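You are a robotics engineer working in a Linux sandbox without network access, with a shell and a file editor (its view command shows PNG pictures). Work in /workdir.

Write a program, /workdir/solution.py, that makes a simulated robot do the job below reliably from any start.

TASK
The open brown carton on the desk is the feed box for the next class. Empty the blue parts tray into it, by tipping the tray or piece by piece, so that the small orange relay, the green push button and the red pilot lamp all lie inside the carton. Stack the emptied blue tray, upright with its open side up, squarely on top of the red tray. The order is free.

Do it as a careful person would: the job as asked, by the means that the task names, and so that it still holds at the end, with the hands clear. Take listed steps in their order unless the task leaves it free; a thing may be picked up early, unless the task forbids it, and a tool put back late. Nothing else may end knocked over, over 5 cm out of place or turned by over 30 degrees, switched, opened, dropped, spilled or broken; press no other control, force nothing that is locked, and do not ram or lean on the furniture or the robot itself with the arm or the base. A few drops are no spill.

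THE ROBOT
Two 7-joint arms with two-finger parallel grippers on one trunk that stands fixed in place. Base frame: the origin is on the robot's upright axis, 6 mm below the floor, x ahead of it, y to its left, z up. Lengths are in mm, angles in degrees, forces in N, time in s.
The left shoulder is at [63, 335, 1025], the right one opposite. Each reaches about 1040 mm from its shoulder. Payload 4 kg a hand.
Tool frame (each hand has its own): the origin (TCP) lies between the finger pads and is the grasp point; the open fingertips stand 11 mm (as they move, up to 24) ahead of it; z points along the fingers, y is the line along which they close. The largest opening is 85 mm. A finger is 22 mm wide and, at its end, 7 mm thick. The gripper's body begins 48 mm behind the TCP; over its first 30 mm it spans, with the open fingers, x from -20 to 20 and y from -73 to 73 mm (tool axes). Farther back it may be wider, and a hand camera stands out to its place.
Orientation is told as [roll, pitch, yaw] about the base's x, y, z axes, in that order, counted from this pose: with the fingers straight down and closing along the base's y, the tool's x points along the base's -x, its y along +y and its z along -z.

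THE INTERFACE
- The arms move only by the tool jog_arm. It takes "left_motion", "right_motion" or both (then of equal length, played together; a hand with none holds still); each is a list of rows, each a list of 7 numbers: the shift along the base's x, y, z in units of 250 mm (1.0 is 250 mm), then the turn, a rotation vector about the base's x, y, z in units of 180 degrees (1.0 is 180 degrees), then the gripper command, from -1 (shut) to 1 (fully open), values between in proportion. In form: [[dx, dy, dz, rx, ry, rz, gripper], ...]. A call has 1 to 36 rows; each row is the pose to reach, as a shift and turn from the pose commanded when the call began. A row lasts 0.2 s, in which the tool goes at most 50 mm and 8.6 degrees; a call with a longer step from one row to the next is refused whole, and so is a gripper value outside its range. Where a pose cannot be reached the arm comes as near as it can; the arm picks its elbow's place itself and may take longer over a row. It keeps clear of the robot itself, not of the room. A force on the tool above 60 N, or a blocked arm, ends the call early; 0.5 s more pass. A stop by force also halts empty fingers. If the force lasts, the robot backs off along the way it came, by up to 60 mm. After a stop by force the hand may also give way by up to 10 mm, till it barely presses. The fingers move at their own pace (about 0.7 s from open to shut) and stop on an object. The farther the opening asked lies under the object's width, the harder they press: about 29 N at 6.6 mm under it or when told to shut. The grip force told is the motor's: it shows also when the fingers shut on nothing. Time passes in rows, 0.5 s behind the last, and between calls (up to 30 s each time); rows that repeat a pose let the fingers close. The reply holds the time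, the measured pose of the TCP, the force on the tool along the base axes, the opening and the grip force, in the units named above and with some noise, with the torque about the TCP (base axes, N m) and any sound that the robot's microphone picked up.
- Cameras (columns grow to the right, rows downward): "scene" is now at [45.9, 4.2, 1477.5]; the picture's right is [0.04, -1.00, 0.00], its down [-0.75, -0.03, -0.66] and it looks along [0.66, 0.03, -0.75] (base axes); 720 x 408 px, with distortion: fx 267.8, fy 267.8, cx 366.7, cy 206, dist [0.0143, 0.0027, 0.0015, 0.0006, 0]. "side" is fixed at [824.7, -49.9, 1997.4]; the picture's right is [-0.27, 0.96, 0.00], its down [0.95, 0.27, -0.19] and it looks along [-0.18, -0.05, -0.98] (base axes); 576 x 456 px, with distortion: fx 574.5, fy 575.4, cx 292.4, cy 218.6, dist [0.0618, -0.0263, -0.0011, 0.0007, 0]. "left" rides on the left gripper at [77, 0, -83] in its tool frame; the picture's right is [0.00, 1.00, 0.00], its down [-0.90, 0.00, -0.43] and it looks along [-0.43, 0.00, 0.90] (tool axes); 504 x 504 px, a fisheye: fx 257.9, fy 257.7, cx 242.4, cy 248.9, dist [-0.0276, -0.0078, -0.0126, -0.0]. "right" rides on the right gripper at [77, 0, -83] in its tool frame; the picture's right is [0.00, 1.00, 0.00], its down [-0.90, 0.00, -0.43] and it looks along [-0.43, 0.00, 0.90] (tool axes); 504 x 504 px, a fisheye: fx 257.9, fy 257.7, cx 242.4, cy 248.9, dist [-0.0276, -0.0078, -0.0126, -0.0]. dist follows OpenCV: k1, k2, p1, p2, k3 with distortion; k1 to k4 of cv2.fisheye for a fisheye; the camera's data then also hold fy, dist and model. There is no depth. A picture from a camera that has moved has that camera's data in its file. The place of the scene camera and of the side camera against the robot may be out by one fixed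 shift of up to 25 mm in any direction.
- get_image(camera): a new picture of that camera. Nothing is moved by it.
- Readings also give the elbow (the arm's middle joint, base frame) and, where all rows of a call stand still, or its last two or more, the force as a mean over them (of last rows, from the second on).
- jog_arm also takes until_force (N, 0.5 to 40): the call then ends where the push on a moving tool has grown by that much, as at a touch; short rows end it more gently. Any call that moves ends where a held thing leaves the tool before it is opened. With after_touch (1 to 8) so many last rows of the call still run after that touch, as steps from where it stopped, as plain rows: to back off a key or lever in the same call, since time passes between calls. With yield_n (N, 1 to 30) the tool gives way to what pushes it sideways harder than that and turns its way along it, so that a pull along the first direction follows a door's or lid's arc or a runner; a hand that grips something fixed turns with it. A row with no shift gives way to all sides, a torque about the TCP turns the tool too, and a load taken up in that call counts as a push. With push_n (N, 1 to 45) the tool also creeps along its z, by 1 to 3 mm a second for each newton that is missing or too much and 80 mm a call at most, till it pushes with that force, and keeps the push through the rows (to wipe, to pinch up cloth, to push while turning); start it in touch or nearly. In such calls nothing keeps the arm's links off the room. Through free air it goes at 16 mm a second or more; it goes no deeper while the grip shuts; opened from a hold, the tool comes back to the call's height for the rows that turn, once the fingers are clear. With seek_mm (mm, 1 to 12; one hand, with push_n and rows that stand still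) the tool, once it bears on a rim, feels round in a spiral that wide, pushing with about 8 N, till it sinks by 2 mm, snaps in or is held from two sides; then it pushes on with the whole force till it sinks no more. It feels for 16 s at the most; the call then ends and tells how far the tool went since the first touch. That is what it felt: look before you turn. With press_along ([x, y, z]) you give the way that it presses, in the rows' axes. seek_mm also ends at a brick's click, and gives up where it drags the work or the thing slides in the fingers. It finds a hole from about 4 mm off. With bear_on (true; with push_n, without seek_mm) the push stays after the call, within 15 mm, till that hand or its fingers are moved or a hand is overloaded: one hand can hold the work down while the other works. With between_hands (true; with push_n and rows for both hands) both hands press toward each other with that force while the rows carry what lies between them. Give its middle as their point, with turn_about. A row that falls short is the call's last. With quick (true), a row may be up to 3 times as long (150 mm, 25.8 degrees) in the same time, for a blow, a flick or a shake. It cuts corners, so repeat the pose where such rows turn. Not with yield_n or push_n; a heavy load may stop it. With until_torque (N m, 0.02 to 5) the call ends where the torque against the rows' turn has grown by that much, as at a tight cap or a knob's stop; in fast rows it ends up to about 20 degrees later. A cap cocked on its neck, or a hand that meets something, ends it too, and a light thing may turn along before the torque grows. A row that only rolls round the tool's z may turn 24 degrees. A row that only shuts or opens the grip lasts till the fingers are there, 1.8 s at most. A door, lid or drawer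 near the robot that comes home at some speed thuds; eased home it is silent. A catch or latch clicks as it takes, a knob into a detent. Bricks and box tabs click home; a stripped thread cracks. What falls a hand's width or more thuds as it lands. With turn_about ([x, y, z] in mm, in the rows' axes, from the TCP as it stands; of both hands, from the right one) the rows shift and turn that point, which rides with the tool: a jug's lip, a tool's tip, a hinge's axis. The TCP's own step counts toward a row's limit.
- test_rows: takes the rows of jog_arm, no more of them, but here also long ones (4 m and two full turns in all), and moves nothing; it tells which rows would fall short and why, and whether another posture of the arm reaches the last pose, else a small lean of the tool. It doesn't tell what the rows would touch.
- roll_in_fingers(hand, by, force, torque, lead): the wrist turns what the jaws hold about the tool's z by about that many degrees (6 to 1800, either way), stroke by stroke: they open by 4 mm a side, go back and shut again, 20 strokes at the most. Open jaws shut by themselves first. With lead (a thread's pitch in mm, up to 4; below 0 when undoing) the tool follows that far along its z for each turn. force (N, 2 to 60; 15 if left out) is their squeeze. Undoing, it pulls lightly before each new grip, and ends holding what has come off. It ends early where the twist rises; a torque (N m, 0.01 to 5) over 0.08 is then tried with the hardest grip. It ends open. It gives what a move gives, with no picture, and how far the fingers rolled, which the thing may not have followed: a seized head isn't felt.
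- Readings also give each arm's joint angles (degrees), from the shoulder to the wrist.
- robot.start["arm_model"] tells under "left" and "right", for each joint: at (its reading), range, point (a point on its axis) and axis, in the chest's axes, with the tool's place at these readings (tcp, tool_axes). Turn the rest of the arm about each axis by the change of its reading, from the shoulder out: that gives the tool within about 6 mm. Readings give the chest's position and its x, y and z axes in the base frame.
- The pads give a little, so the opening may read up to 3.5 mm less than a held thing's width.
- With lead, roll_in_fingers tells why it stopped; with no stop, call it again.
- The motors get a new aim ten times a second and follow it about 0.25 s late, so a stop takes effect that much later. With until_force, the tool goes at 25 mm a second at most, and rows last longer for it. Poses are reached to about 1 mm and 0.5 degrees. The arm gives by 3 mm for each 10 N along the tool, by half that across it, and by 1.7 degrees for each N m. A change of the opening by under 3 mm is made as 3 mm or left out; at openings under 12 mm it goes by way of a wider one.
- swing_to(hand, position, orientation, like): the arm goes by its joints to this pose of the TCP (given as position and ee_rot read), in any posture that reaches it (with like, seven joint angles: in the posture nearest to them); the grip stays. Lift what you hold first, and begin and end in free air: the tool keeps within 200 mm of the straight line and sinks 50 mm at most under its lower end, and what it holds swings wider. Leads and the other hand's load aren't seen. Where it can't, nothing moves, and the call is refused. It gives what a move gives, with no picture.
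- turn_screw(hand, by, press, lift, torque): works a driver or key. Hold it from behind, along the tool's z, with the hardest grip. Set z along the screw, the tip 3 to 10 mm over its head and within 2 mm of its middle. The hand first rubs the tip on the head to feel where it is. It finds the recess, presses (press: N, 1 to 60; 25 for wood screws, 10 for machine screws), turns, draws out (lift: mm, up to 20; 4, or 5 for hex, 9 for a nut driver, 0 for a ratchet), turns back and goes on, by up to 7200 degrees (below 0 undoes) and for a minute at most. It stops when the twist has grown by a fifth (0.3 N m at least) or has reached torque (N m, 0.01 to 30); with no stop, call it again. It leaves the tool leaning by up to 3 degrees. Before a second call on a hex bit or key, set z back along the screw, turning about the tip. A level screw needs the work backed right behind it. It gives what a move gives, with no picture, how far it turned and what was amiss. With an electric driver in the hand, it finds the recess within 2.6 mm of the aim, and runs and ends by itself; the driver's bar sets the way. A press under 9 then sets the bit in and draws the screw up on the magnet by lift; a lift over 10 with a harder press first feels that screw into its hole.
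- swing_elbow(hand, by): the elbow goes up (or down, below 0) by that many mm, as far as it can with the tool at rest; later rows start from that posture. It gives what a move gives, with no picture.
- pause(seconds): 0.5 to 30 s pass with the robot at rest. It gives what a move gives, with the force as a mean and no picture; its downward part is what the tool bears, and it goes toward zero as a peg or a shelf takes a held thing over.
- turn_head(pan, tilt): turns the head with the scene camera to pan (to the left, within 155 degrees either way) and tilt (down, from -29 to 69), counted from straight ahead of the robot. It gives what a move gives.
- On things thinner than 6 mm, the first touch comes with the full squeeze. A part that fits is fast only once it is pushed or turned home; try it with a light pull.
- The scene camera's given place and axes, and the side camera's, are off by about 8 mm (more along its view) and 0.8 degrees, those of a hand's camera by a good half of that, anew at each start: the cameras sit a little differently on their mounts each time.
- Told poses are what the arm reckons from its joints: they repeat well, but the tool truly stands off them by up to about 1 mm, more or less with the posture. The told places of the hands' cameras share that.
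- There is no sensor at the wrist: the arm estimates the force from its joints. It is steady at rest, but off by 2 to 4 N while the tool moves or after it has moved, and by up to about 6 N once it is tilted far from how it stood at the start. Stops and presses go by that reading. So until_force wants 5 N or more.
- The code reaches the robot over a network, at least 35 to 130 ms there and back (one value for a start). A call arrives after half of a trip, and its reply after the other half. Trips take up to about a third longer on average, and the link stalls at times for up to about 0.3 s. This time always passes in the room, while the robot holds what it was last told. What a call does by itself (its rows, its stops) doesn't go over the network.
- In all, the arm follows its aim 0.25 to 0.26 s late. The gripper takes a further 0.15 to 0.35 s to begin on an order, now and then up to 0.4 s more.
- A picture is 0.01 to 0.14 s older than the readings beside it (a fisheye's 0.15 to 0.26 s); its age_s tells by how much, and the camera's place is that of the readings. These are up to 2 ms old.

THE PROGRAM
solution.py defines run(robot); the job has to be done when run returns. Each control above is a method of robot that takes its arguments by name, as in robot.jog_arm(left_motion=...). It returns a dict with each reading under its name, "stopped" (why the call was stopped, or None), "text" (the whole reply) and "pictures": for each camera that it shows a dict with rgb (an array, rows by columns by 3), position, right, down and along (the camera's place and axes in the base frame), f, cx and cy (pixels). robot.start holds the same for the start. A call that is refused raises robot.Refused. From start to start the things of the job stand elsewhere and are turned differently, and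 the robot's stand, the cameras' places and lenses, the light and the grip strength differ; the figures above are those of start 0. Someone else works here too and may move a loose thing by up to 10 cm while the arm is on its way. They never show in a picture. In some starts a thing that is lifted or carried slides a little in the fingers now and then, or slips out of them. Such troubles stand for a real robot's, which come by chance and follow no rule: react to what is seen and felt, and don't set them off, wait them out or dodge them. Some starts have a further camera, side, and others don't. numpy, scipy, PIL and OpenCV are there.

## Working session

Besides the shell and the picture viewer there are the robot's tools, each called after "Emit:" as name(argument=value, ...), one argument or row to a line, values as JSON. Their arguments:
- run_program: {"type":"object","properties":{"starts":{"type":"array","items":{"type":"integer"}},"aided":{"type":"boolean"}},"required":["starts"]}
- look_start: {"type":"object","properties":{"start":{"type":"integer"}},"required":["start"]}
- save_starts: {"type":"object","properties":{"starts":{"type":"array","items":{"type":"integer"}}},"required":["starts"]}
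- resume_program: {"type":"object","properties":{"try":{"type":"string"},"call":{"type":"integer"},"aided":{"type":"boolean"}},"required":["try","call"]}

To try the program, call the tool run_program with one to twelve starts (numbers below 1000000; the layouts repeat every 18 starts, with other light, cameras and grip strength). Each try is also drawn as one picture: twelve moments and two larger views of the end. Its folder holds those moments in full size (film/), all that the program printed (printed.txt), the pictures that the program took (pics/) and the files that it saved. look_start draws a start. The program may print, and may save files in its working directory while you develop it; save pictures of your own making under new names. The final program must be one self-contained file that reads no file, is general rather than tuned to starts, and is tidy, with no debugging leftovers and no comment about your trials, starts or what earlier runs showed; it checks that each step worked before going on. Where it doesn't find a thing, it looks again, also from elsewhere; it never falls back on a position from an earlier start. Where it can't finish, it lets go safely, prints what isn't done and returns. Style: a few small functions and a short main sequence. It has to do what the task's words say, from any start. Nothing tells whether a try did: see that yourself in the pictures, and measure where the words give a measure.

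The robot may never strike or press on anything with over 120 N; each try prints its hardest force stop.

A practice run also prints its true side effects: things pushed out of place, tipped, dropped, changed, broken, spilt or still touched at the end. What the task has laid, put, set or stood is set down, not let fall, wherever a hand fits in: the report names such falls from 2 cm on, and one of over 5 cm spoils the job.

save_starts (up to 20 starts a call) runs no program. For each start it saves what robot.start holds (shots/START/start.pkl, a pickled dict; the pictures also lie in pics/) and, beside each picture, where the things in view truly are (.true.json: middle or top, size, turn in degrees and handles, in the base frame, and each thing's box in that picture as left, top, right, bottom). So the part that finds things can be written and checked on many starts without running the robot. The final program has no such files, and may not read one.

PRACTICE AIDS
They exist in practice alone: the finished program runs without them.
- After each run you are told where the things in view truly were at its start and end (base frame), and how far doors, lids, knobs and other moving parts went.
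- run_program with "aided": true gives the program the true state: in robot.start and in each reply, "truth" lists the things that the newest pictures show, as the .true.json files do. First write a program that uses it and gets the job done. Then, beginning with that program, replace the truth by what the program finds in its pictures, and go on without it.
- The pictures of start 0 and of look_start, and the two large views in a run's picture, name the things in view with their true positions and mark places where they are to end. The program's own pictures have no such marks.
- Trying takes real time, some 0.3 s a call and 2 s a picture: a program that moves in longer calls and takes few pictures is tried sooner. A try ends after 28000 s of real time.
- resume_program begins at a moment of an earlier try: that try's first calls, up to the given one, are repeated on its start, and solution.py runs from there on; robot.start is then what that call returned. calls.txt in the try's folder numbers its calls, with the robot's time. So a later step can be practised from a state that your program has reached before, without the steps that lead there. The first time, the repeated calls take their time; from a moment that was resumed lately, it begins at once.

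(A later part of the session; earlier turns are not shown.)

```bash
cd /workdir/dev; wc -l sol.py; sed -n 1,420p sol.py
```

```text
1155 sol.py
"""Move the three parts from the blue tray into the carton, then stack the tray on the red one.

Poses are 4 x 4 matrices in the base frame; lengths are in mm, angles in degrees.
"""
from collections import Counter, namedtuple
from contextlib import suppress
from functools import lru_cache
from itertools import product

import cv2
import numpy as np
from numpy.linalg import inv, norm
from scipy.ndimage import map_coordinates
from scipy.optimize import least_squares
from scipy.spatial.distance import cdist
from scipy.spatial.transform import Rotation

UP = np.array([0.0, 0.0, 1.0])
FINGERS_DOWN = np.diag([-1.0, 1.0, -1.0])

# Shapes, each about the middle of its own bottom.
TRAY = (130, 90, 70)  # half length, half width, height
CARTON = (110, 80, 130)
FLAPS = [np.array([(-110, -80, 130), (110, -80, 130), (-110, -14, 166), (110, -14, 166)]),
         np.array([(-110, 80, 130), (34, 80, 130), (-113, 61, 196), (34, 63, 196)])]
WALL = 4
BEVEL = (0.7, 0.7, 1.3)  # a tray's rounded edges make it look smaller by so much
BOXES = {"blue tray": TRAY, "red tray": TRAY, "carton": CARTON}
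PARTS = ("lamp", "button", "relay")

# Hue, its tolerance, least saturation and least brightness.
COLOURS = {"blue tray": (219, 14, 0.38, 0.15), "red tray": (2, 14, 0.42, 0.2),
           "carton": (33, 15, 0.3, 0.04), "lamp": (-2, 20, 0.45, 0.25),
           "button": (140, 35, 0.3, 0.2), "relay": (46, 26, 0.2, 0.6)}

# How far a box is expected to shift and turn between two looks: standing, and in the hand.
LEVEL = np.array([5, 5, 0.01, 0.001, 0.001, 3])
FREE = np.array([5, 5, 3, 1.5, 1.5, 3])

DESK_DEPTH = 375  # free for use, in front of the instrument panel
CARRY_HEIGHT = 225  # of a carried tray's bottom over the desk
TRAVEL_HEIGHT = 265  # of a travelling hand's TCP over the desk
WRIST = 309.5  # behind the TCP
EASY_JOINTS = [-30, 15, 0, 75, 0, 85, 30]  # elbow up, wrist bent down, far from all limits
RESERVE = 12  # of the arm's reach: kept in planning, used up only once a tray is held
STAND_OFF = 55  # so far from its goal the hand has a last look
MOVED = 12  # a box seen this far from its last place has been moved
THINNEST_PART = 17
WALL_OPENING = 26  # of the fingers, to go over a tray's wall
TOUCH = 8  # N
TRIES = 16  # at each thing

Sighting = namedtuple("Sighting", "part ground floor outline place sizes angle")


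class Unfinished(Exception):
    """A step cannot be done."""


# ---------------------------------------------------------------- geometry

def rot(axes, angles):
    return Rotation.from_euler(axes, angles, degrees=True).as_matrix()


def pose(position=(0, 0, 0), turn=np.eye(3)):
    matrix = np.eye(4)
    matrix[:3, :3], matrix[:3, 3] = turn, position
    return matrix


def offset(six):
    return pose(six[:3], Rotation.from_rotvec(six[3:], degrees=True).as_matrix())


def shifted(frame, shift):
    return pose(shift) @ frame


def backed(tool, distance):
    return tool @ pose((0, 0, -distance))


def backed_to(tool, height):
    return backed(tool, max(0, (tool[2, 3] - height) / tool[2, 2]))


def apply(frame, points):
    return np.asarray(points) @ frame[:3, :3].T + frame[:3, 3]


def unit(vectors):
    return vectors / (norm(vectors, axis=-1, keepdims=True) + 1e-12)


def wrap(angle):
    return (angle + 180) % 360 - 180


def bearing(vector):
    return np.degrees(np.arctan2(vector[1], vector[0]))


def aim(yaw, lean=0, toward=0):
    """Fingers down and turned by yaw, then leant so that they point toward a bearing."""
    return rot("zyz", (yaw - toward, -lean, toward)) @ FINGERS_DOWN


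def corners(size):
    return np.array(list(product((-size[0], size[0]), (-size[1], size[1]), (0, size[2]))))


def apart(a, b):
    """How far the corners of a tray-sized box at one pose lie from its corners at another."""
    return cdist(apply(a, corners(TRAY)), apply(b, corners(TRAY))).min(1).max()


@lru_cache(None)
def surface(name):
    """Points all over the walls and flaps of a box."""
    x, y, z = np.array(BOXES[name]) - WALL / 2
    foot = np.array([(x, y, 0), (x, -y, 0), (-x, -y, 0), (-x, y, 0)])
    plates = [(a, b, a + z * UP, b + z * UP) for a, b in zip(foot, np.roll(foot, 1, 0))]
    return np.concatenate([np.linspace(np.linspace(a, b, 40), np.linspace(c, d, 40), 9)
                           for a, b, c, d in plates + FLAPS * (name == "carton")]).reshape(-1, 3)


# ---------------------------------------------------------------- seeing

def contours(mask):
    return [found[:, 0] for found in cv2.findContours(mask, cv2.RETR_EXTERNAL, cv2.CHAIN_APPROX_NONE)[0]]


class View:
    """One picture, white-balanced, with the means to turn pixels into rays."""

    def __init__(self, bench, hand=None):
        camera = hand.side if hand else "scene"
        picture = bench.robot.get_image(camera=camera)["pictures"][camera]
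        self.camera, self.mounts = camera, bench.mounts
        self.told = pose(picture["position"],
                         np.array([picture[axis] for axis in ("right", "down", "along")]).T)
        self.model = cv2.fisheye if picture.get("model") == "fisheye" else cv2
        self.focal = picture["f"]
        self.lens = (np.array([[self.focal, 0, picture["cx"]],
                               [0, picture.get("fy", self.focal), picture["cy"]], [0, 0, 1.0]]),
                     np.array(picture.get("dist", np.zeros(4)), float))
        rgb = picture["rgb"].astype(np.float32)
        grey = rgb[(rgb.min(2) > 0.72 * rgb.max(2)) & (rgb.max(2) > 60) & (rgb.max(2) < 252)]
        cast = np.median(grey / grey.mean(1, keepdims=True), axis=0)
        self.rgb = (rgb / cast / np.percentile(grey.mean(1), 90)).astype(np.float32)
        self.hsv = cv2.cvtColor(cv2.GaussianBlur(self.rgb, (0, 0), 0.8), cv2.COLOR_RGB2HSV)
        self.fingers = hand.fingers() if hand else []

    @property
    def frame(self):
        return self.told @ self.mounts[self.camera]

    def distance(self, point):
        return norm(point - self.told[:3, 3])

    def rays(self, pixels):
        flat = self.model.undistortPoints(np.array(pixels, float).reshape(-1, 1, 2), *self.lens)
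        return unit(np.c_[flat[:, 0], np.ones(len(flat))])

    def on_level(self, pixels, height):
        rays = self.rays(pixels) @ self.frame[:3, :3].T
        return self.frame[:3, 3] + rays * (height - self.frame[2, 3]) / rays[:, 2:].clip(max=-0.01)

    def pixels(self, points):
        local = apply(inv(self.frame), points).reshape(-1, 1, 3)
        local[..., 2] = local[..., 2].clip(min=1)
        return self.model.projectPoints(local, np.zeros(3), np.zeros(3), *self.lens)[0][:, 0]

    def cover(self, points):
        """A mask of what the points span in the picture."""
        hull = cv2.convexHull(self.pixels(points).round().astype(np.int32))
        return cv2.fillConvexPoly(np.zeros(self.rgb.shape[:2], np.uint8), hull, 1)

    def unhidden(self):
        """A mask of all that the hand's own fingers do not hide."""
        hidden = sum(map(self.cover, self.fingers), np.zeros(self.rgb.shape[:2], np.uint8))
        return cv2.erode((hidden == 0).astype(np.uint8), None, iterations=8)

    @lru_cache(30)
    def mask(self, colour):
        hue, tolerance, saturation, brightness = COLOURS[colour]
        h, s, v = cv2.split(self.hsv)
        mask = (abs(wrap(h - hue)) < tolerance) & (s > saturation) & (v > brightness)
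        return cv2.morphologyEx(mask.astype(np.uint8), cv2.MORPH_OPEN, None)

    def measure(self, contour, height):
        """The area (square mm) and the place of a patch, as if it lay at a height."""
        place = self.on_level(contour.mean(0), height)[0]
        area = cv2.contourArea(contour) + len(contour) / 2
        return area * (self.distance(place) / self.focal) ** 2, place

    def foreign(self, ground, floor, region):
        """A mask of what does not look like the ground in a region."""
        def smooth(image, operation, radius):
            steps = max(1, round(radius * self.focal / (self.frame[2, 3] - floor)))
            return cv2.morphologyEx(image, operation, None, iterations=steps)

        brightness = self.hsv[..., 2]
        if ground == "desk":
            dark = brightness < np.minimum(0.4, 0.6 * smooth(brightness, cv2.MORPH_CLOSE, 25))
            odd = smooth(dark | sum(map(self.mask, PARTS)).clip(max=1), cv2.MORPH_CLOSE, 3)
        elif ground in ("carton", "flap"):
            light = brightness > 1.3 * np.percentile(brightness[region > 0], 80)
            odd = smooth(light | 1 - self.mask("carton"), cv2.MORPH_OPEN, 4)
        else:
            odd = smooth(region & 1 - self.mask(ground), cv2.MORPH_CLOSE, 1)
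        return smooth(odd & region, cv2.MORPH_OPEN, 1)

    def parts_in(self, contour, height):
        """Name the part that makes up a patch, or cut the patch up where several parts touch."""
        area, _ = self.measure(contour, height)
        patch = cv2.fillPoly(np.zeros(self.rgb.shape[:2], np.uint8), [contour], 1)
        pixel = area / patch.sum()
        heads = {part: patch & self.mask(part) for part in PARTS}
        heads = {part: head for part, head in heads.items() if head.sum() * pixel > 110}
        if not heads and (patch & (self.hsv[..., 2] < 0.33)).sum() * pixel < 350:
            return []
        if len(heads) < 2 and area < 1900:
            return [(next(iter(heads), "button"), contour)]
        pieces = []
        for part in heads.keys() - {"button"}:
            pieces.append((part, max(contours(heads[part]), key=len)))
            patch &= 1 - cv2.dilate(heads[part], None)
        rest = cv2.morphologyEx(patch, cv2.MORPH_OPEN, None, iterations=round(6 / pixel**0.5))
        return pieces + [("button", piece) for piece in contours(rest)]

    def edge(self, contour):
        """The contour to a fraction of a pixel, where it borders cleanly on grey background."""
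        def steepest(values):
            slope = norm(np.diff(values, axis=1), axis=2)
            weight = (slope - 0.4 * slope.max(1, keepdims=True)).clip(min=1e-9)
            return weight @ (steps[1:] - 0.25) / weight.sum(1)

        along = unit(np.roll(contour, -3, 0) - np.roll(contour, 3, 0))
        outward, steps = along[:, ::-1] * (-1, 1), np.arange(-3, 4.1, 0.5)
        x, y = (contour[:, None] + steps[:, None] * outward[:, None]).transpose(2, 0, 1)
        profile = np.stack([map_coordinates(c, (y, x), order=1) for c in cv2.split(self.rgb)], -1)
        shift, beyond = steepest(profile), profile[:, -1]
        grey = beyond.min(1) > np.maximum(0.3, 0.65 * beyond.max(1))
        clean = abs(steepest(profile - profile.mean(2, keepdims=True)) - shift) < 0.8
        return (contour + outward * shift[:, None])[grey & clean]

    def outline(self, name, near):
        """Rays that graze the box that stands somewhere near a place."""
        local = apply(inv(self.frame), near + BOXES[name][2] / 2 * UP)
        patches = [contour for contour in contours(self.mask(name))
                   if norm(self.rays(contour.mean(0)) * norm(local) - local) < 280]
        areas = [cv2.contourArea(contour) * (norm(local) / self.focal) ** 2 for contour in patches]
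        edges = [self.edge(contour)[::1 + len(contour) // 300]
                 for contour, area in zip(patches, areas) if area > max(3500, 0.2 * max(areas))]
        pixels = np.concatenate(edges + [np.zeros((0, 2))])
        pixels = pixels[map_coordinates(self.unhidden(), pixels.T[::-1], order=0) > 0]
        return self.rays(pixels) if len(pixels) > 20 else None


def outside_hull(rays, vertices):
    """By what angle (radians) each ray passes outside a convex body."""
    planes = unit(np.cross(vertices[:, None], vertices)[~np.eye(len(vertices), dtype=bool)])
    return (rays @ planes[(planes @ vertices.T).max(1) < 1e-6].T).max(1, initial=-1)


def misfit(name, frame, outlines):
    """How far seen outlines lie outside the box at that pose, in units of their noise."""
    box = corners(CARTON if name == "carton" else np.subtract(TRAY, BEVEL))
    errors = []
    for view, rays in outlines:
        local, distance = inv(view.frame) @ frame, view.distance(frame[:3, 3])
        if name == "carton":
            angle = np.min([outside_hull(rays, apply(local, body)) for body in (box, *FLAPS)], axis=0)
        else:  # a glossy wall seen edge-on mirrors the desk, which leaves the rim as the outline
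            whole, rim = (outside_hull(rays, apply(local, body)) for body in (box, box[1::2]))
            angle = np.where(abs(rim) < np.minimum(abs(whole), 2 / view.focal), rim, whole)
        errors.append(angle * distance / (0.5 + distance / 700))
    return np.concatenate(errors)


def solve(errors, spreads, scales):
    """Least squares that discounts outliers, ever more sharply, for unknowns near zero."""
    def cost(x, scale):
        e = errors(x * spreads)
        return np.r_[np.sign(e) * scale * np.sqrt(np.log1p((e / scale) ** 2)), 3 * x]

    x = np.zeros(len(spreads))
    for scale in scales:
        x = least_squares(cost, x, args=(scale,), max_nfev=15, ftol=1e-4).x
    return x * spreads


def fit(name, guess, outlines, scales, spreads):
    """The pose near a guess that explains the outlines best, and how well it does (up to 1)."""
    if not outlines:
        return 0, None
    frame = guess @ offset(solve(lambda x: misfit(name, guess @ offset(x), outlines),
                                 np.array(spreads), scales))
    errors = misfit(name, frame, outlines)
    return np.mean(abs(errors) < 2 * scales[-1]) - np.mean(errors > 4 * scales[-1]), frame


class Bench:
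    """What is known of the desk, the boxes on it and the cameras that see them."""

    def __init__(self, robot):
        self.robot = robot
        self.hands = Hand(robot, "left"), Hand(robot, "right")
        self.mounts = {camera: np.eye(4) for camera in ("scene", "left", "right")}
        self.boxes = {}
        self.desk = 800.0  # a usual desk's height, until it is measured
        self.console = None  # on the foot of the instrument panel, x pointing into it
        self.views, self.seen = [], set()  # of the last look
        self.missing = list(PARTS)  # not known to be in the carton

    @property
    def holder(self):
        return next((hand for hand in self.hands if hand.load is not None), None)

    def other(self, hand):
        return self.hands[hand is self.hands[0]]

    def park(self):
        for hand in self.hands:
            hand.park()

    def off_console(self, place, gap):
        """The shift that brings a place at least so far in front of the panel."""
        return -self.console[:3, 0] * max(0, apply(inv(self.console), place)[0] + gap)

    def outlines(self, name, views):
        found = [(view, view.outline(name, self.boxes[name][:3, 3])) for view in views]
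        return [(view, rays) for view, rays in found if rays is not None]

    def search(self, name, views, rise=0.01, noise=1):
        """Fit a box from scratch, beginning at the largest patch of its colour."""
        patches = [view.measure(contour, self.desk + BOXES[name][2] / 2)
                   for view in views for contour in contours(view.mask(name))]
        patches = [(area, *place[:2]) for area, place in patches
                   if area > 5000 and 300 < place[0] < 1100 and abs(place[1]) < 900]
        if not patches:
            return 0, None
        place = np.array([*max(patches)[1:], self.desk])
        found = [(view, view.outline(name, place)) for view in views]
        outlines = [(view, rays) for view, rays in found if rays is not None]
        yaws = np.arange(0, 360, 45)
        if name in self.boxes:
            yaws = bearing(self.boxes[name][:3, 0]) + np.array([-65, -20, 20, 65])
        fits = [fit(name, pose(place, rot("z", yaw)), outlines, (15, noise),
                    (100, 100, rise, 0.001, 0.001, 50)) for yaw in yaws]
        return max(fits, key=lambda result: result[0])

    def orient_carton(self, views):
        """Only its flaps tell which way round the carton stands: take the way that fills them."""
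        def match(frame):
            bodies = [apply(frame, body) for body in (corners(CARTON), *FLAPS)]
            return sum(np.sum(view.mask("carton") == (sum(map(view.cover, bodies)) > 0))
                       for view in views)

        self.boxes["carton"] = max((self.boxes["carton"] @ pose(turn=rot("z", turn))
                                    for turn in (0, 180)), key=match)

    def settled(self, frame):
        """A pose made level, on the red tray's rim if it is over that, else on the desk."""
        *beside, above = (frame - self.boxes["red tray"])[:3, 3]
        height = self.desk + TRAY[2] * (above > TRAY[2] / 2 and norm(beside) < TRAY[1])
        return pose((*frame[:2, 3], height), rot("z", bearing(frame[:3, 0])))

    def track(self, name, views):
        """Bring a box's pose up to date; tell whether the views bear it out."""
        outlines, last = self.outlines(name, views), self.boxes[name]
        if not outlines:
            return False
        held = name == "blue tray" and self.holder
        guess, spreads = (last, FREE) if held else (self.settled(last), LEVEL)
        # What hides a box only shrinks its outline, but a box that has moved sticks out of it.
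        proof = 0.5 if np.mean(misfit(name, guess, outlines) > 4) > 0.1 else 0.85
        attempts = [(0.35, lambda: fit(name, guess, outlines, (3, 1), spreads)),
                    (proof, lambda: fit(name, guess, outlines, (30, 6, 1), 20 * spreads)),
                    (proof, lambda: self.search(name, views))]
        if name == "blue tray":
            attempts.append((proof, lambda: fit(name, last, outlines, (30, 6, 1), 20 * FREE)))
        quality, best = 0, last
        for least, attempt in attempts:
            better, frame = attempt() if quality < 0.7 else (0, None)
            if better > max(least, quality + 0.15):
                quality, best = better, frame
        close_view = any(view.camera != "scene" for view, _ in outlines)
        self.boxes[name] = best if close_view or apart(best, last) > MOVED else last
        return quality > 0

    def look(self, *hands):
        """Look with the head and these hands; tell how far any box is from where it was."""
        before = dict(self.boxes)
        self.views = [View(self, hand) for hand in (None, *hands)]
        self.seen = {name for name in BOXES if self.track(name, self.views)}
        return max(apart(before[name], self.boxes[name]) for name in BOXES)

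    def calibrate(self, views):
        """Fit the camera mounts, the desk's height and the boxes to all views together."""
        outlines = {name: self.outlines(name, views) for name in BOXES}
        guesses = {name: shifted(box, (self.desk - box[2, 3]) * UP)
                   for name, box in self.boxes.items()}

        def errors(x):
            self.mounts.update(zip(self.mounts, map(offset, x[:18].reshape(3, 6))))
            for name, (dx, dy, turn) in zip(BOXES, x[19:].reshape(3, 3)):
                self.boxes[name] = guesses[name] @ offset((dx, dy, x[18], 0, 0, turn))
            return np.concatenate([misfit(name, self.boxes[name], outlines[name]) for name in BOXES])

        spreads = np.r_[np.repeat((20, 0.8, 4, 0.4, 4, 0.4), 3), 30, (50, 50, 20) * 3]
        errors(solve(errors, spreads, (20, 4, 1, 0.5)))
        self.desk = self.boxes["carton"][2, 3]

    def find_console(self, views):
        """The panel begins behind the boxes, on the line where the light desk turns dark."""
        def contrast(frame):
            total = 0
```

```bash
cd /workdir/dev; sed -n 420,800p sol.py
```

```text
            total = 0
            for view in views:
                sides = [apply(frame, np.linspace((x, -600, 0), (x, 500, 0), 60)) for x in (-6, 6)]
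                near, far = (map_coordinates(view.hsv[..., 2], view.pixels(side).T[::-1], order=0)
                             for side in sides)
                total += ((near > 0.7) & (far > 0.1) & (far < 0.65 * near)).sum()
            return total

        lines = [pose(self.desk * UP, rot("z", turn)) @ pose((distance, 0, 0))
                 for turn in np.arange(-15, 15.1, 0.75) for distance in range(650, 1250, 6)]
        behind = np.concatenate([apply(self.boxes[name], corners(BOXES[name])) for name in BOXES])
        self.console = max((line for line in lines if apply(inv(line), behind)[:, 0].max() < 10),
                           key=contrast)

    def obstacles(self, *names):
        """Points on these boxes and on a plane just in front of the panel's knobs."""
        panel = np.array(list(product([-15], range(-900, 900, 20), range(0, 400, 25))))
        return np.concatenate([apply(self.boxes[name], surface(name)) for name in names]
                              + [apply(self.console, panel)])

    def grounds(self, view):
        """What a part may lie on: its name, its height and a mask of what shows of it."""
        free = view.unhidden()
        flap, upright = (view.cover(apply(self.boxes["carton"], flap)) for flap in FLAPS)
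        found = [("flap", FLAPS[0][:, 2].mean(), free & cv2.erode(flap, None, iterations=3))]
        free = free & cv2.erode(1 - (flap | upright), None, iterations=2)
        for name in ("carton", "blue tray", "red tray"):
            walls = apply(self.boxes[name], surface(name))
            mouth = view.cover(walls[abs(surface(name)[:, 2] - BOXES[name][2]) < WALL])
            depth = view.cover(walls[surface(name)[:, 2] < 55])
            found.append((name, WALL, free & depth & cv2.erode(mouth, None)))
            free = free & cv2.erode(1 - view.cover(walls), None, iterations=4)
        ys = [(inv(self.console) @ box)[1, 3] for box in self.boxes.values()]
        top = list(product(np.linspace(-DESK_DEPTH, -15, 9), np.linspace(min(ys) - 200, max(ys) + 220, 30), [0]))
        found.append(("desk", 0, free & view.cover(apply(self.console, top))))
        return [(name, self.desk + height, region) for name, height, region in found if region.any()]

    def sightings(self, view):
        """The parts in a view from above."""
        found = []
        for ground, floor, region in self.grounds(view):
            level = floor + 18
            for patch in contours(view.foreign(ground, floor, region)):
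                area, place = view.measure(patch, level)
                if (not 250 < area < (2000 if ground in ("desk", "flap") else 6000)
                        or norm(place[:2] - view.frame[:2, 3]) > 210):
                    continue
                for part, contour in view.parts_in(patch, level):
                    outline = view.on_level(contour, level)
                    middle, sizes, angle = cv2.minAreaRect(outline[:, :2].astype(np.float32))
                    if 16 < min(sizes) and max(sizes) < 70:
                        found.append(Sighting(part, ground, floor, outline, np.r_[middle, level],
                                              sizes, angle))
        return found


# ---------------------------------------------------------------- moving

def tip_length(opening):
    """How far the fingertips stand ahead of the TCP."""
    return 24 - 13 * (opening / 85) ** 2


def hand_gaps(tool, opening, points):
    """How far the points lie beside and ahead of each block of the hand."""
    half = opening / 2
    # Middle x, half x, half y, rounding and front z of: fingers, inner links, outer links
    # (in three steps), palm, body, connector, camera, its strut, wrist module.
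    x, half_x, half_y, rounding, front = np.array([
        (0, 11, half + 13, 0, 24), (0, 18, half + 15, 0, -18), (0, 13, half + 33, 0, -17),
        (0, 13, min(half + 42, 73), 0, -35), (0, 13, min(half / 2 + 60, 74), 0, -52),
        (0, 20, 42, 0, -48), (0, 0, 0, 38, -98), (-45, 12, 12, 0, -84), (82, 16, 15, 0, -85),
        (54, 16, 7, 0, -105), (53, 13, 36, 10, -133)], np.float32).T[..., None]
    local = apply(inv(tool), points).astype(np.float32)
    px, py, pz = local[(abs(local - (20, 0, 0)) < (105, 100, 350)).all(1)].T
    beside = np.hypot((abs(px - x) - half_x).clip(min=0), (abs(py) - half_y).clip(min=0))
    return (beside - rounding).clip(min=0), pz - front


def clearance(tool, opening, points):
    """The least gap, counted up to 25 mm, while the hand comes in along its fingers."""
    beside, ahead = hand_gaps(tool, opening, points)
    return np.hypot(beside, ahead.clip(min=0)).min(initial=25)


def lean_and_yaw(tool):
    axis = np.cross(-UP, tool[:3, 2])
    lean = unit(axis) * np.degrees(np.arctan2(norm(axis), -tool[2, 2]))
    return lean, bearing(-(offset(np.r_[0, 0, 0, -lean]) @ tool)[:3, 0])


class Hand:
    """One arm with its gripper."""

    def __init__(self, robot, side):
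        self.robot, self.side, self.sign = robot, side, 1 if side == "left" else -1
        self.shoulder = np.array([60, 330 * self.sign, 1025])
        self.rest = pose((480, 560 * self.sign, 1130), aim(180, 10))
        self.reply, self.asked = robot.start, 85
        self.load = None  # pose of a held tray in the tool's frame

    def read(self, name):
        return self.reply[f"{self.side}_{name}"]

    @property
    def tool(self):
        return pose(self.read("position"), rot("xyz", self.read("ee_rot")) @ FINGERS_DOWN)

    def fingers(self):
        """For each finger, points that span it and its links."""
        half = self.read("opening") / 2
        edge = np.array([(11, half, 24), (11, half + 9, 24), (18, half, -20), (18, half + 35, -17),
                         (20, half / 2, -70), (20, half + 40, -50), (20, 75, -90)])
        return [apply(self.tool, np.r_[edge * (1, side, 1), edge * (-1, side, 1)]) for side in (1, -1)]

    def posture(self, tool):
        """With the elbow up: the span from shoulder to wrist, the wrist's bend and its roll."""
        upper, fore = 420.8, 314.4
        line = backed(tool, WRIST)[:3, 3] - self.shoulder
        span, line = norm(line), unit(line)
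        angle = np.arccos(np.clip((span**2 + fore**2 - upper**2) / (2 * span * fore), -1, 1))
        x, y, z = (np.cos(angle) * line - np.sin(angle) * unit(UP - line * line[2])) @ tool[:3, :3]
        return span, bearing((z, np.hypot(x, y))), bearing((x, -self.sign * y))

    def slack(self, *tools):
        """How well the arm reaches all these poses; below 0 it does not."""
        return min(min(728 - span, span - 300, 2 * (113 - bend), 2 * (bend - 18), 157 - abs(roll))
                   for span, bend, roll in map(self.posture, tools))

    def path(self, start, end, pivot=(0, 0, 0), step=40, turn_step=8):
        """Poses that take the pivot along a straight line, turning the way the wrist can."""
        (lean0, yaw0), (lean1, yaw1) = lean_and_yaw(start), lean_and_yaw(end)
        turn = self.sign * (self.posture(start)[2] - self.posture(end)[2])
        turn += wrap(yaw1 - yaw0 - turn)
        a, b = apply(start, pivot), apply(end, pivot)
        count = 1 + int(max(norm(b - a) / step, (abs(turn) + norm(lean1 - lean0)) / turn_step))
        return [offset(np.r_[a + t * (b - a), lean0 + t * (lean1 - lean0)])
                @ pose(turn=aim(yaw0 + t * turn)) @ pose(-np.array(pivot))
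                for t in np.arange(1, count + 1) / count]

    def follow(self, tools, **options):
        """Go through the poses and settle; tell whether the hand got there."""
        tools = tools + tools[-1:] * 3
        for first in range(0, len(tools), 36):
            start = tools[first - 1] if first else self.tool
            rows = [np.r_[(tool - start)[:3, 3] / 250,
                          Rotation.from_matrix(tool[:3, :3] @ start[:3, :3].T).as_rotvec() / np.pi,
                          self.asked / 42.5 - 1].tolist() for tool in tools[first:first + 36]]
            self.reply = self.robot.jog_arm(**{f"{self.side}_motion": rows}, **options)
            if self.reply["stopped"]:
                self.reply = self.robot.pause(seconds=0.6)
                return False
        return apart(self.tool, tools[-1]) < 8

    def move(self, *tools, step=40, **options):
        """Go to each pose in turn on a straight line."""
        legs = zip((self.tool, *tools), tools)
        return self.follow([tool for leg in legs for tool in self.path(*leg, step=step)], **options)

    def feel(self, *tools, step=5):
        """Move slowly and stop at a touch."""
        return self.move(*tools, step=step, until_force=TOUCH)

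    def grip(self, opening):
        self.asked = min(opening, 85)
        self.follow([self.tool])

    def holds(self, least):
        return self.asked == 0 and self.read("opening") > least

    def rise(self, bench, tool):
        """Poses from this one to the height for travel: straight up, as far as the arm goes."""
        top = shifted(tool, max(0, bench.desk + TRAVEL_HEIGHT - tool[2, 3]) * UP)
        return [self.drawn_in(step) for step in [tool] + self.path(tool, top, step=25)]

    def withdraw(self, bench):
        """Back off along the fingers and rise."""
        self.move(*self.rise(bench, backed(self.tool, STAND_OFF)))

    def drawn_in(self, tool):
        """The pose, shifted on the level toward the shoulder until the arm is long enough."""
        inward = 5 * unit((self.shoulder - tool[:3, 3]) * (1, 1, 0))
        for _ in range(80):
            span, bend, _ = self.posture(tool)
            if span > 730 or bend > 114:
                tool = shifted(tool, inward)
        return tool

    def untwist(self):
        """If the wrist has flipped over or wound up, swing the arm to rest; tell whether it did."""
        *_, twist, bend, roll = self.read("joint angles")
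        if abs(twist) < 110 and bend > 0 and abs(roll) < 173:
            return False
        turn = Rotation.from_matrix(self.rest[:3, :3] @ FINGERS_DOWN).as_euler("xyz", degrees=True)
        self.reply = self.robot.swing_to(hand=self.side, position=self.rest[:3, 3].tolist(),
                                         orientation=turn.tolist(), like=EASY_JOINTS)
        return True

    def travel(self, tool):
        """Move through free air, and bring the elbow back on top if it has wandered sideways."""
        arrived = self.move(tool)
        if self.untwist():
            arrived = self.move(tool)
        sideways = unit(np.cross(UP, backed(self.tool, WRIST)[:3, 3] - self.shoulder))
        if abs((self.read("elbow") - self.shoulder) @ sideways) > 40:
            with suppress(self.robot.Refused):
                self.reply = self.robot.swing_elbow(hand=self.side, by=200)
        return arrived

    def park(self):
        if apart(self.tool, self.rest) > 20 and not (self.travel(self.rest) or self.travel(self.rest)):
            raise Unfinished(f"the {self.side} arm does not get out of the way")

    def gaze(self, bench, place, back=0, lean=20, spin=180):
        """At the height for travel, put the camera over a place, or by so much short of it."""
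        self.asked, line = 85, (place - self.shoulder) * (1, 1, 0)
        turn = aim(bearing(line) + spin, lean, bearing(line))
        x, y, _ = place - back * unit(line) - turn @ (77, 0, -83)
        tool = self.drawn_in(pose((x, y, bench.desk + TRAVEL_HEIGHT), turn))
        if not (self.travel(tool) or self.travel(tool) or apart(self.tool, tool) < 80):
            raise Unfinished(f"the {self.side} arm does not get to where it has to look")


# ---------------------------------------------------------------- survey

def glance(bench):
    """Find the three boxes roughly, with the head."""
    bench.boxes.clear()
    for pan in (0, 30, -30):
        bench.robot.turn_head(pan=pan, tilt=42)
        view = View(bench)
        for name in BOXES.keys() - bench.boxes.keys():
            quality, frame = bench.search(name, [view], rise=30, noise=2)
            if quality > 0.5:
                bench.boxes[name] = frame
        if len(bench.boxes) == len(BOXES):
            middle = np.mean([box[:3, 3] for box in bench.boxes.values()], axis=0)
            bench.desk = middle[2]
            bench.robot.turn_head(pan=float(bearing(middle)), tilt=42)
            return
    raise Unfinished("cannot find the " + " or the ".join(BOXES.keys() - bench.boxes.keys()))


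def survey(bench):
    """Look at the boxes from several sides, which also tells how the cameras really sit."""
    bench.park()
    for _ in range(3):
        glance(bench)
        bench.desk += 25
        views = [View(bench)]
        for hand in bench.hands:
            place = min((box[:3, 3] for box in bench.boxes.values()),
                        key=lambda place: -hand.sign * place[1])
            place = 0.75 * place + 0.25 * bench.boxes["carton"][:3, 3]
            for back, lean, spin in ((130, 5, 90), (230, 45, 270), (40, 25, 180)):
                hand.gaze(bench, place, back, lean, spin * hand.sign)
                views.append(View(bench, hand))
            hand.park()
        views.append(View(bench))
        for name in BOXES:
            quality, frame = bench.search(name, views[1:-1], rise=50, noise=6)
            if quality > 0.3:
                bench.boxes[name] = frame
        bench.desk = np.mean([box[2, 3] for box in bench.boxes.values()])
        bench.orient_carton(views[1:-1])
        bench.calibrate(views)
        if all(np.mean(misfit(name, bench.boxes[name], [outline]) > 3) < 0.15 for name in BOXES
               for outline in bench.outlines(name, [views[0], views[-1]])):
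            bench.find_console(views[1:])
            return
    raise Unfinished("the views of the desk do not agree")


# ---------------------------------------------------------------- parts

def look_down(bench, place):
    """The parts that show from over a place."""
    hand = bench.hands[int(place[1] < -180)]
    bench.other(hand).park()
    hand.gaze(bench, place + bench.off_console(place, 80))
    bench.look(hand)
    return bench.sightings(bench.views[-1])


def find_part(bench, places, tries):
    """Look down on the places in turn, and then straight down on a part outside the carton."""
    for place in places:
        for again in (True, True, False):
            loose = [found for found in look_down(bench, place)
                     if found.ground == "blue tray" or bench.missing and found.ground != "carton"]
            if not loose:
                break
            found = min(loose, key=lambda found: (tries[found.part], PARTS.index(found.part)))
            if not again or norm((found.place - place)[:2]) < 25:
                return found
            place = found.place
    return None


def tray_places(bench):
    """The blue tray's middle and its two ends, wherever the tray is by then."""
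    return (apply(bench.boxes["blue tray"], (along, 0, 0)) for along in (0, -80, 80))


def desk_places(bench):
    """While a part is missing: places all over the desk, those on the way to the carton first."""
    if not bench.missing:
        return []
    ys = [(inv(bench.console) @ bench.boxes[name])[1, 3] for name in BOXES]
    grid = list(product((-90, -310), np.arange(max(ys) + 160, min(ys) - 160, -170), [0]))
    between = (bench.boxes["blue tray"] + bench.boxes["carton"])[:3, 3] / 2
    return [between, *sorted(apply(bench.console, grid), key=lambda place: norm(place - between))]


def around(bench, found):
    """Points on all that stands round a part."""
    others = [other.outline + rise * UP for other in bench.sightings(bench.views[-1])
              if norm(other.place - found.place) > 10 for rise in (0, 25)]
    return np.concatenate([bench.obstacles(*BOXES), *others])


def pinches(found):
    """Ways to pinch a part across parallel sides: the pose, the opening and a cost."""
    standing_lamp = found.part == "lamp" and 25 < min(found.sizes) <= max(found.sizes) < 42
    place = np.r_[found.place[:2], found.floor + (31 if standing_lamp else 15)]
    for turn, pitch, roll, spare in product(range(0, 360, 30 if standing_lamp else 90),
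                                            range(-45, 46, 9), range(-18, 19, 6), (20, 10)):
        width = max(found.sizes[turn % 180 == 0], 28)
        opening = width + spare
        tool = backed(pose(place, rot("xyz", (roll, pitch, found.angle + turn)) @ FINGERS_DOWN), 10)
        lowest = apply(tool, corners((11, opening / 2 + 7, tip_length(opening))))[:, 2].min()
        tool = backed_to(tool, tool[2, 3] + found.floor + 4.5 - lowest)
        if norm(tool[:3, 3] - place) < tip_length(width) - 3 and (width < 42 or abs(roll) < 10):
            yield tool, opening, 0.25 * abs(pitch) + 0.9 * abs(roll) + width - 1.2 * spare


def presses(found):
    """Ways to set the shut fingertips on top of a part."""
    top = np.r_[found.place[:2], found.floor + (20 if found.part == "relay" else 27)]
    for yaw, lean, toward in product(range(0, 360, 30), (2, 8, 15, 22, 30), range(0, 360, 30)):
        turn = aim(yaw, lean, toward)
        contact = np.r_[(-60 * turn[2, :2]).clip((-9, -5), (9, 5)), tip_length(0)]
        yield pose(top - turn @ contact, turn), 0, 0.6 * lean


def best_way(bench, hands, ways, points):
    """The hand, pose and opening of the way that has most room and is within reach, if any."""
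    plans = []
    for (tool, opening, cost), hand in product(ways, hands):
        slack = hand.slack(tool, shifted(backed(tool, STAND_OFF), 30 * UP))
        gap = clearance(tool, opening, points) if slack > 0 else 0
        if gap > 2:
            merit = 2 * min(gap, 14) + 0.2 * min(slack, 15) - cost + 15 * (hand.side == "left")
            plans.append((merit, hand, tool, opening))
    for _, hand, tool, opening in sorted(plans, key=lambda plan: -plan[0]):
        if all(hand.slack(step) > -4 and clearance(step, opening, points) > 2
               for step in hand.rise(bench, backed(tool, STAND_OFF))):
            return hand, tool, opening
    return None


def has_gone(bench, found):
    """Whether the newest view shows bare ground where a part was found."""
    view = bench.views[-1]
    spot = view.cover(found.place + corners((5, 5, 5)))
    return any(ground == found.ground and region[spot > 0].mean() > 0.9
               and view.foreign(ground, floor, region)[spot > 0].mean() < 0.4
               for ground, floor, region in bench.grounds(view))


def approach(bench, hand, tool, opening):
    """Come down to just short of a pose; tell whether the boxes are still where they were."""
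    hand.asked = min(opening, 85)
    *lower, top = hand.rise(bench, backed(tool, STAND_OFF))
    return (hand.travel(top) and bench.look(hand) < MOVED
            and hand.feel(top, *lower[::-1], step=9) and bench.look(hand) < MOVED)


def pick(bench, found, hand, tool, opening):
    """Take a part and lift it; tell whether it is held."""
    bench.other(hand).park()
```

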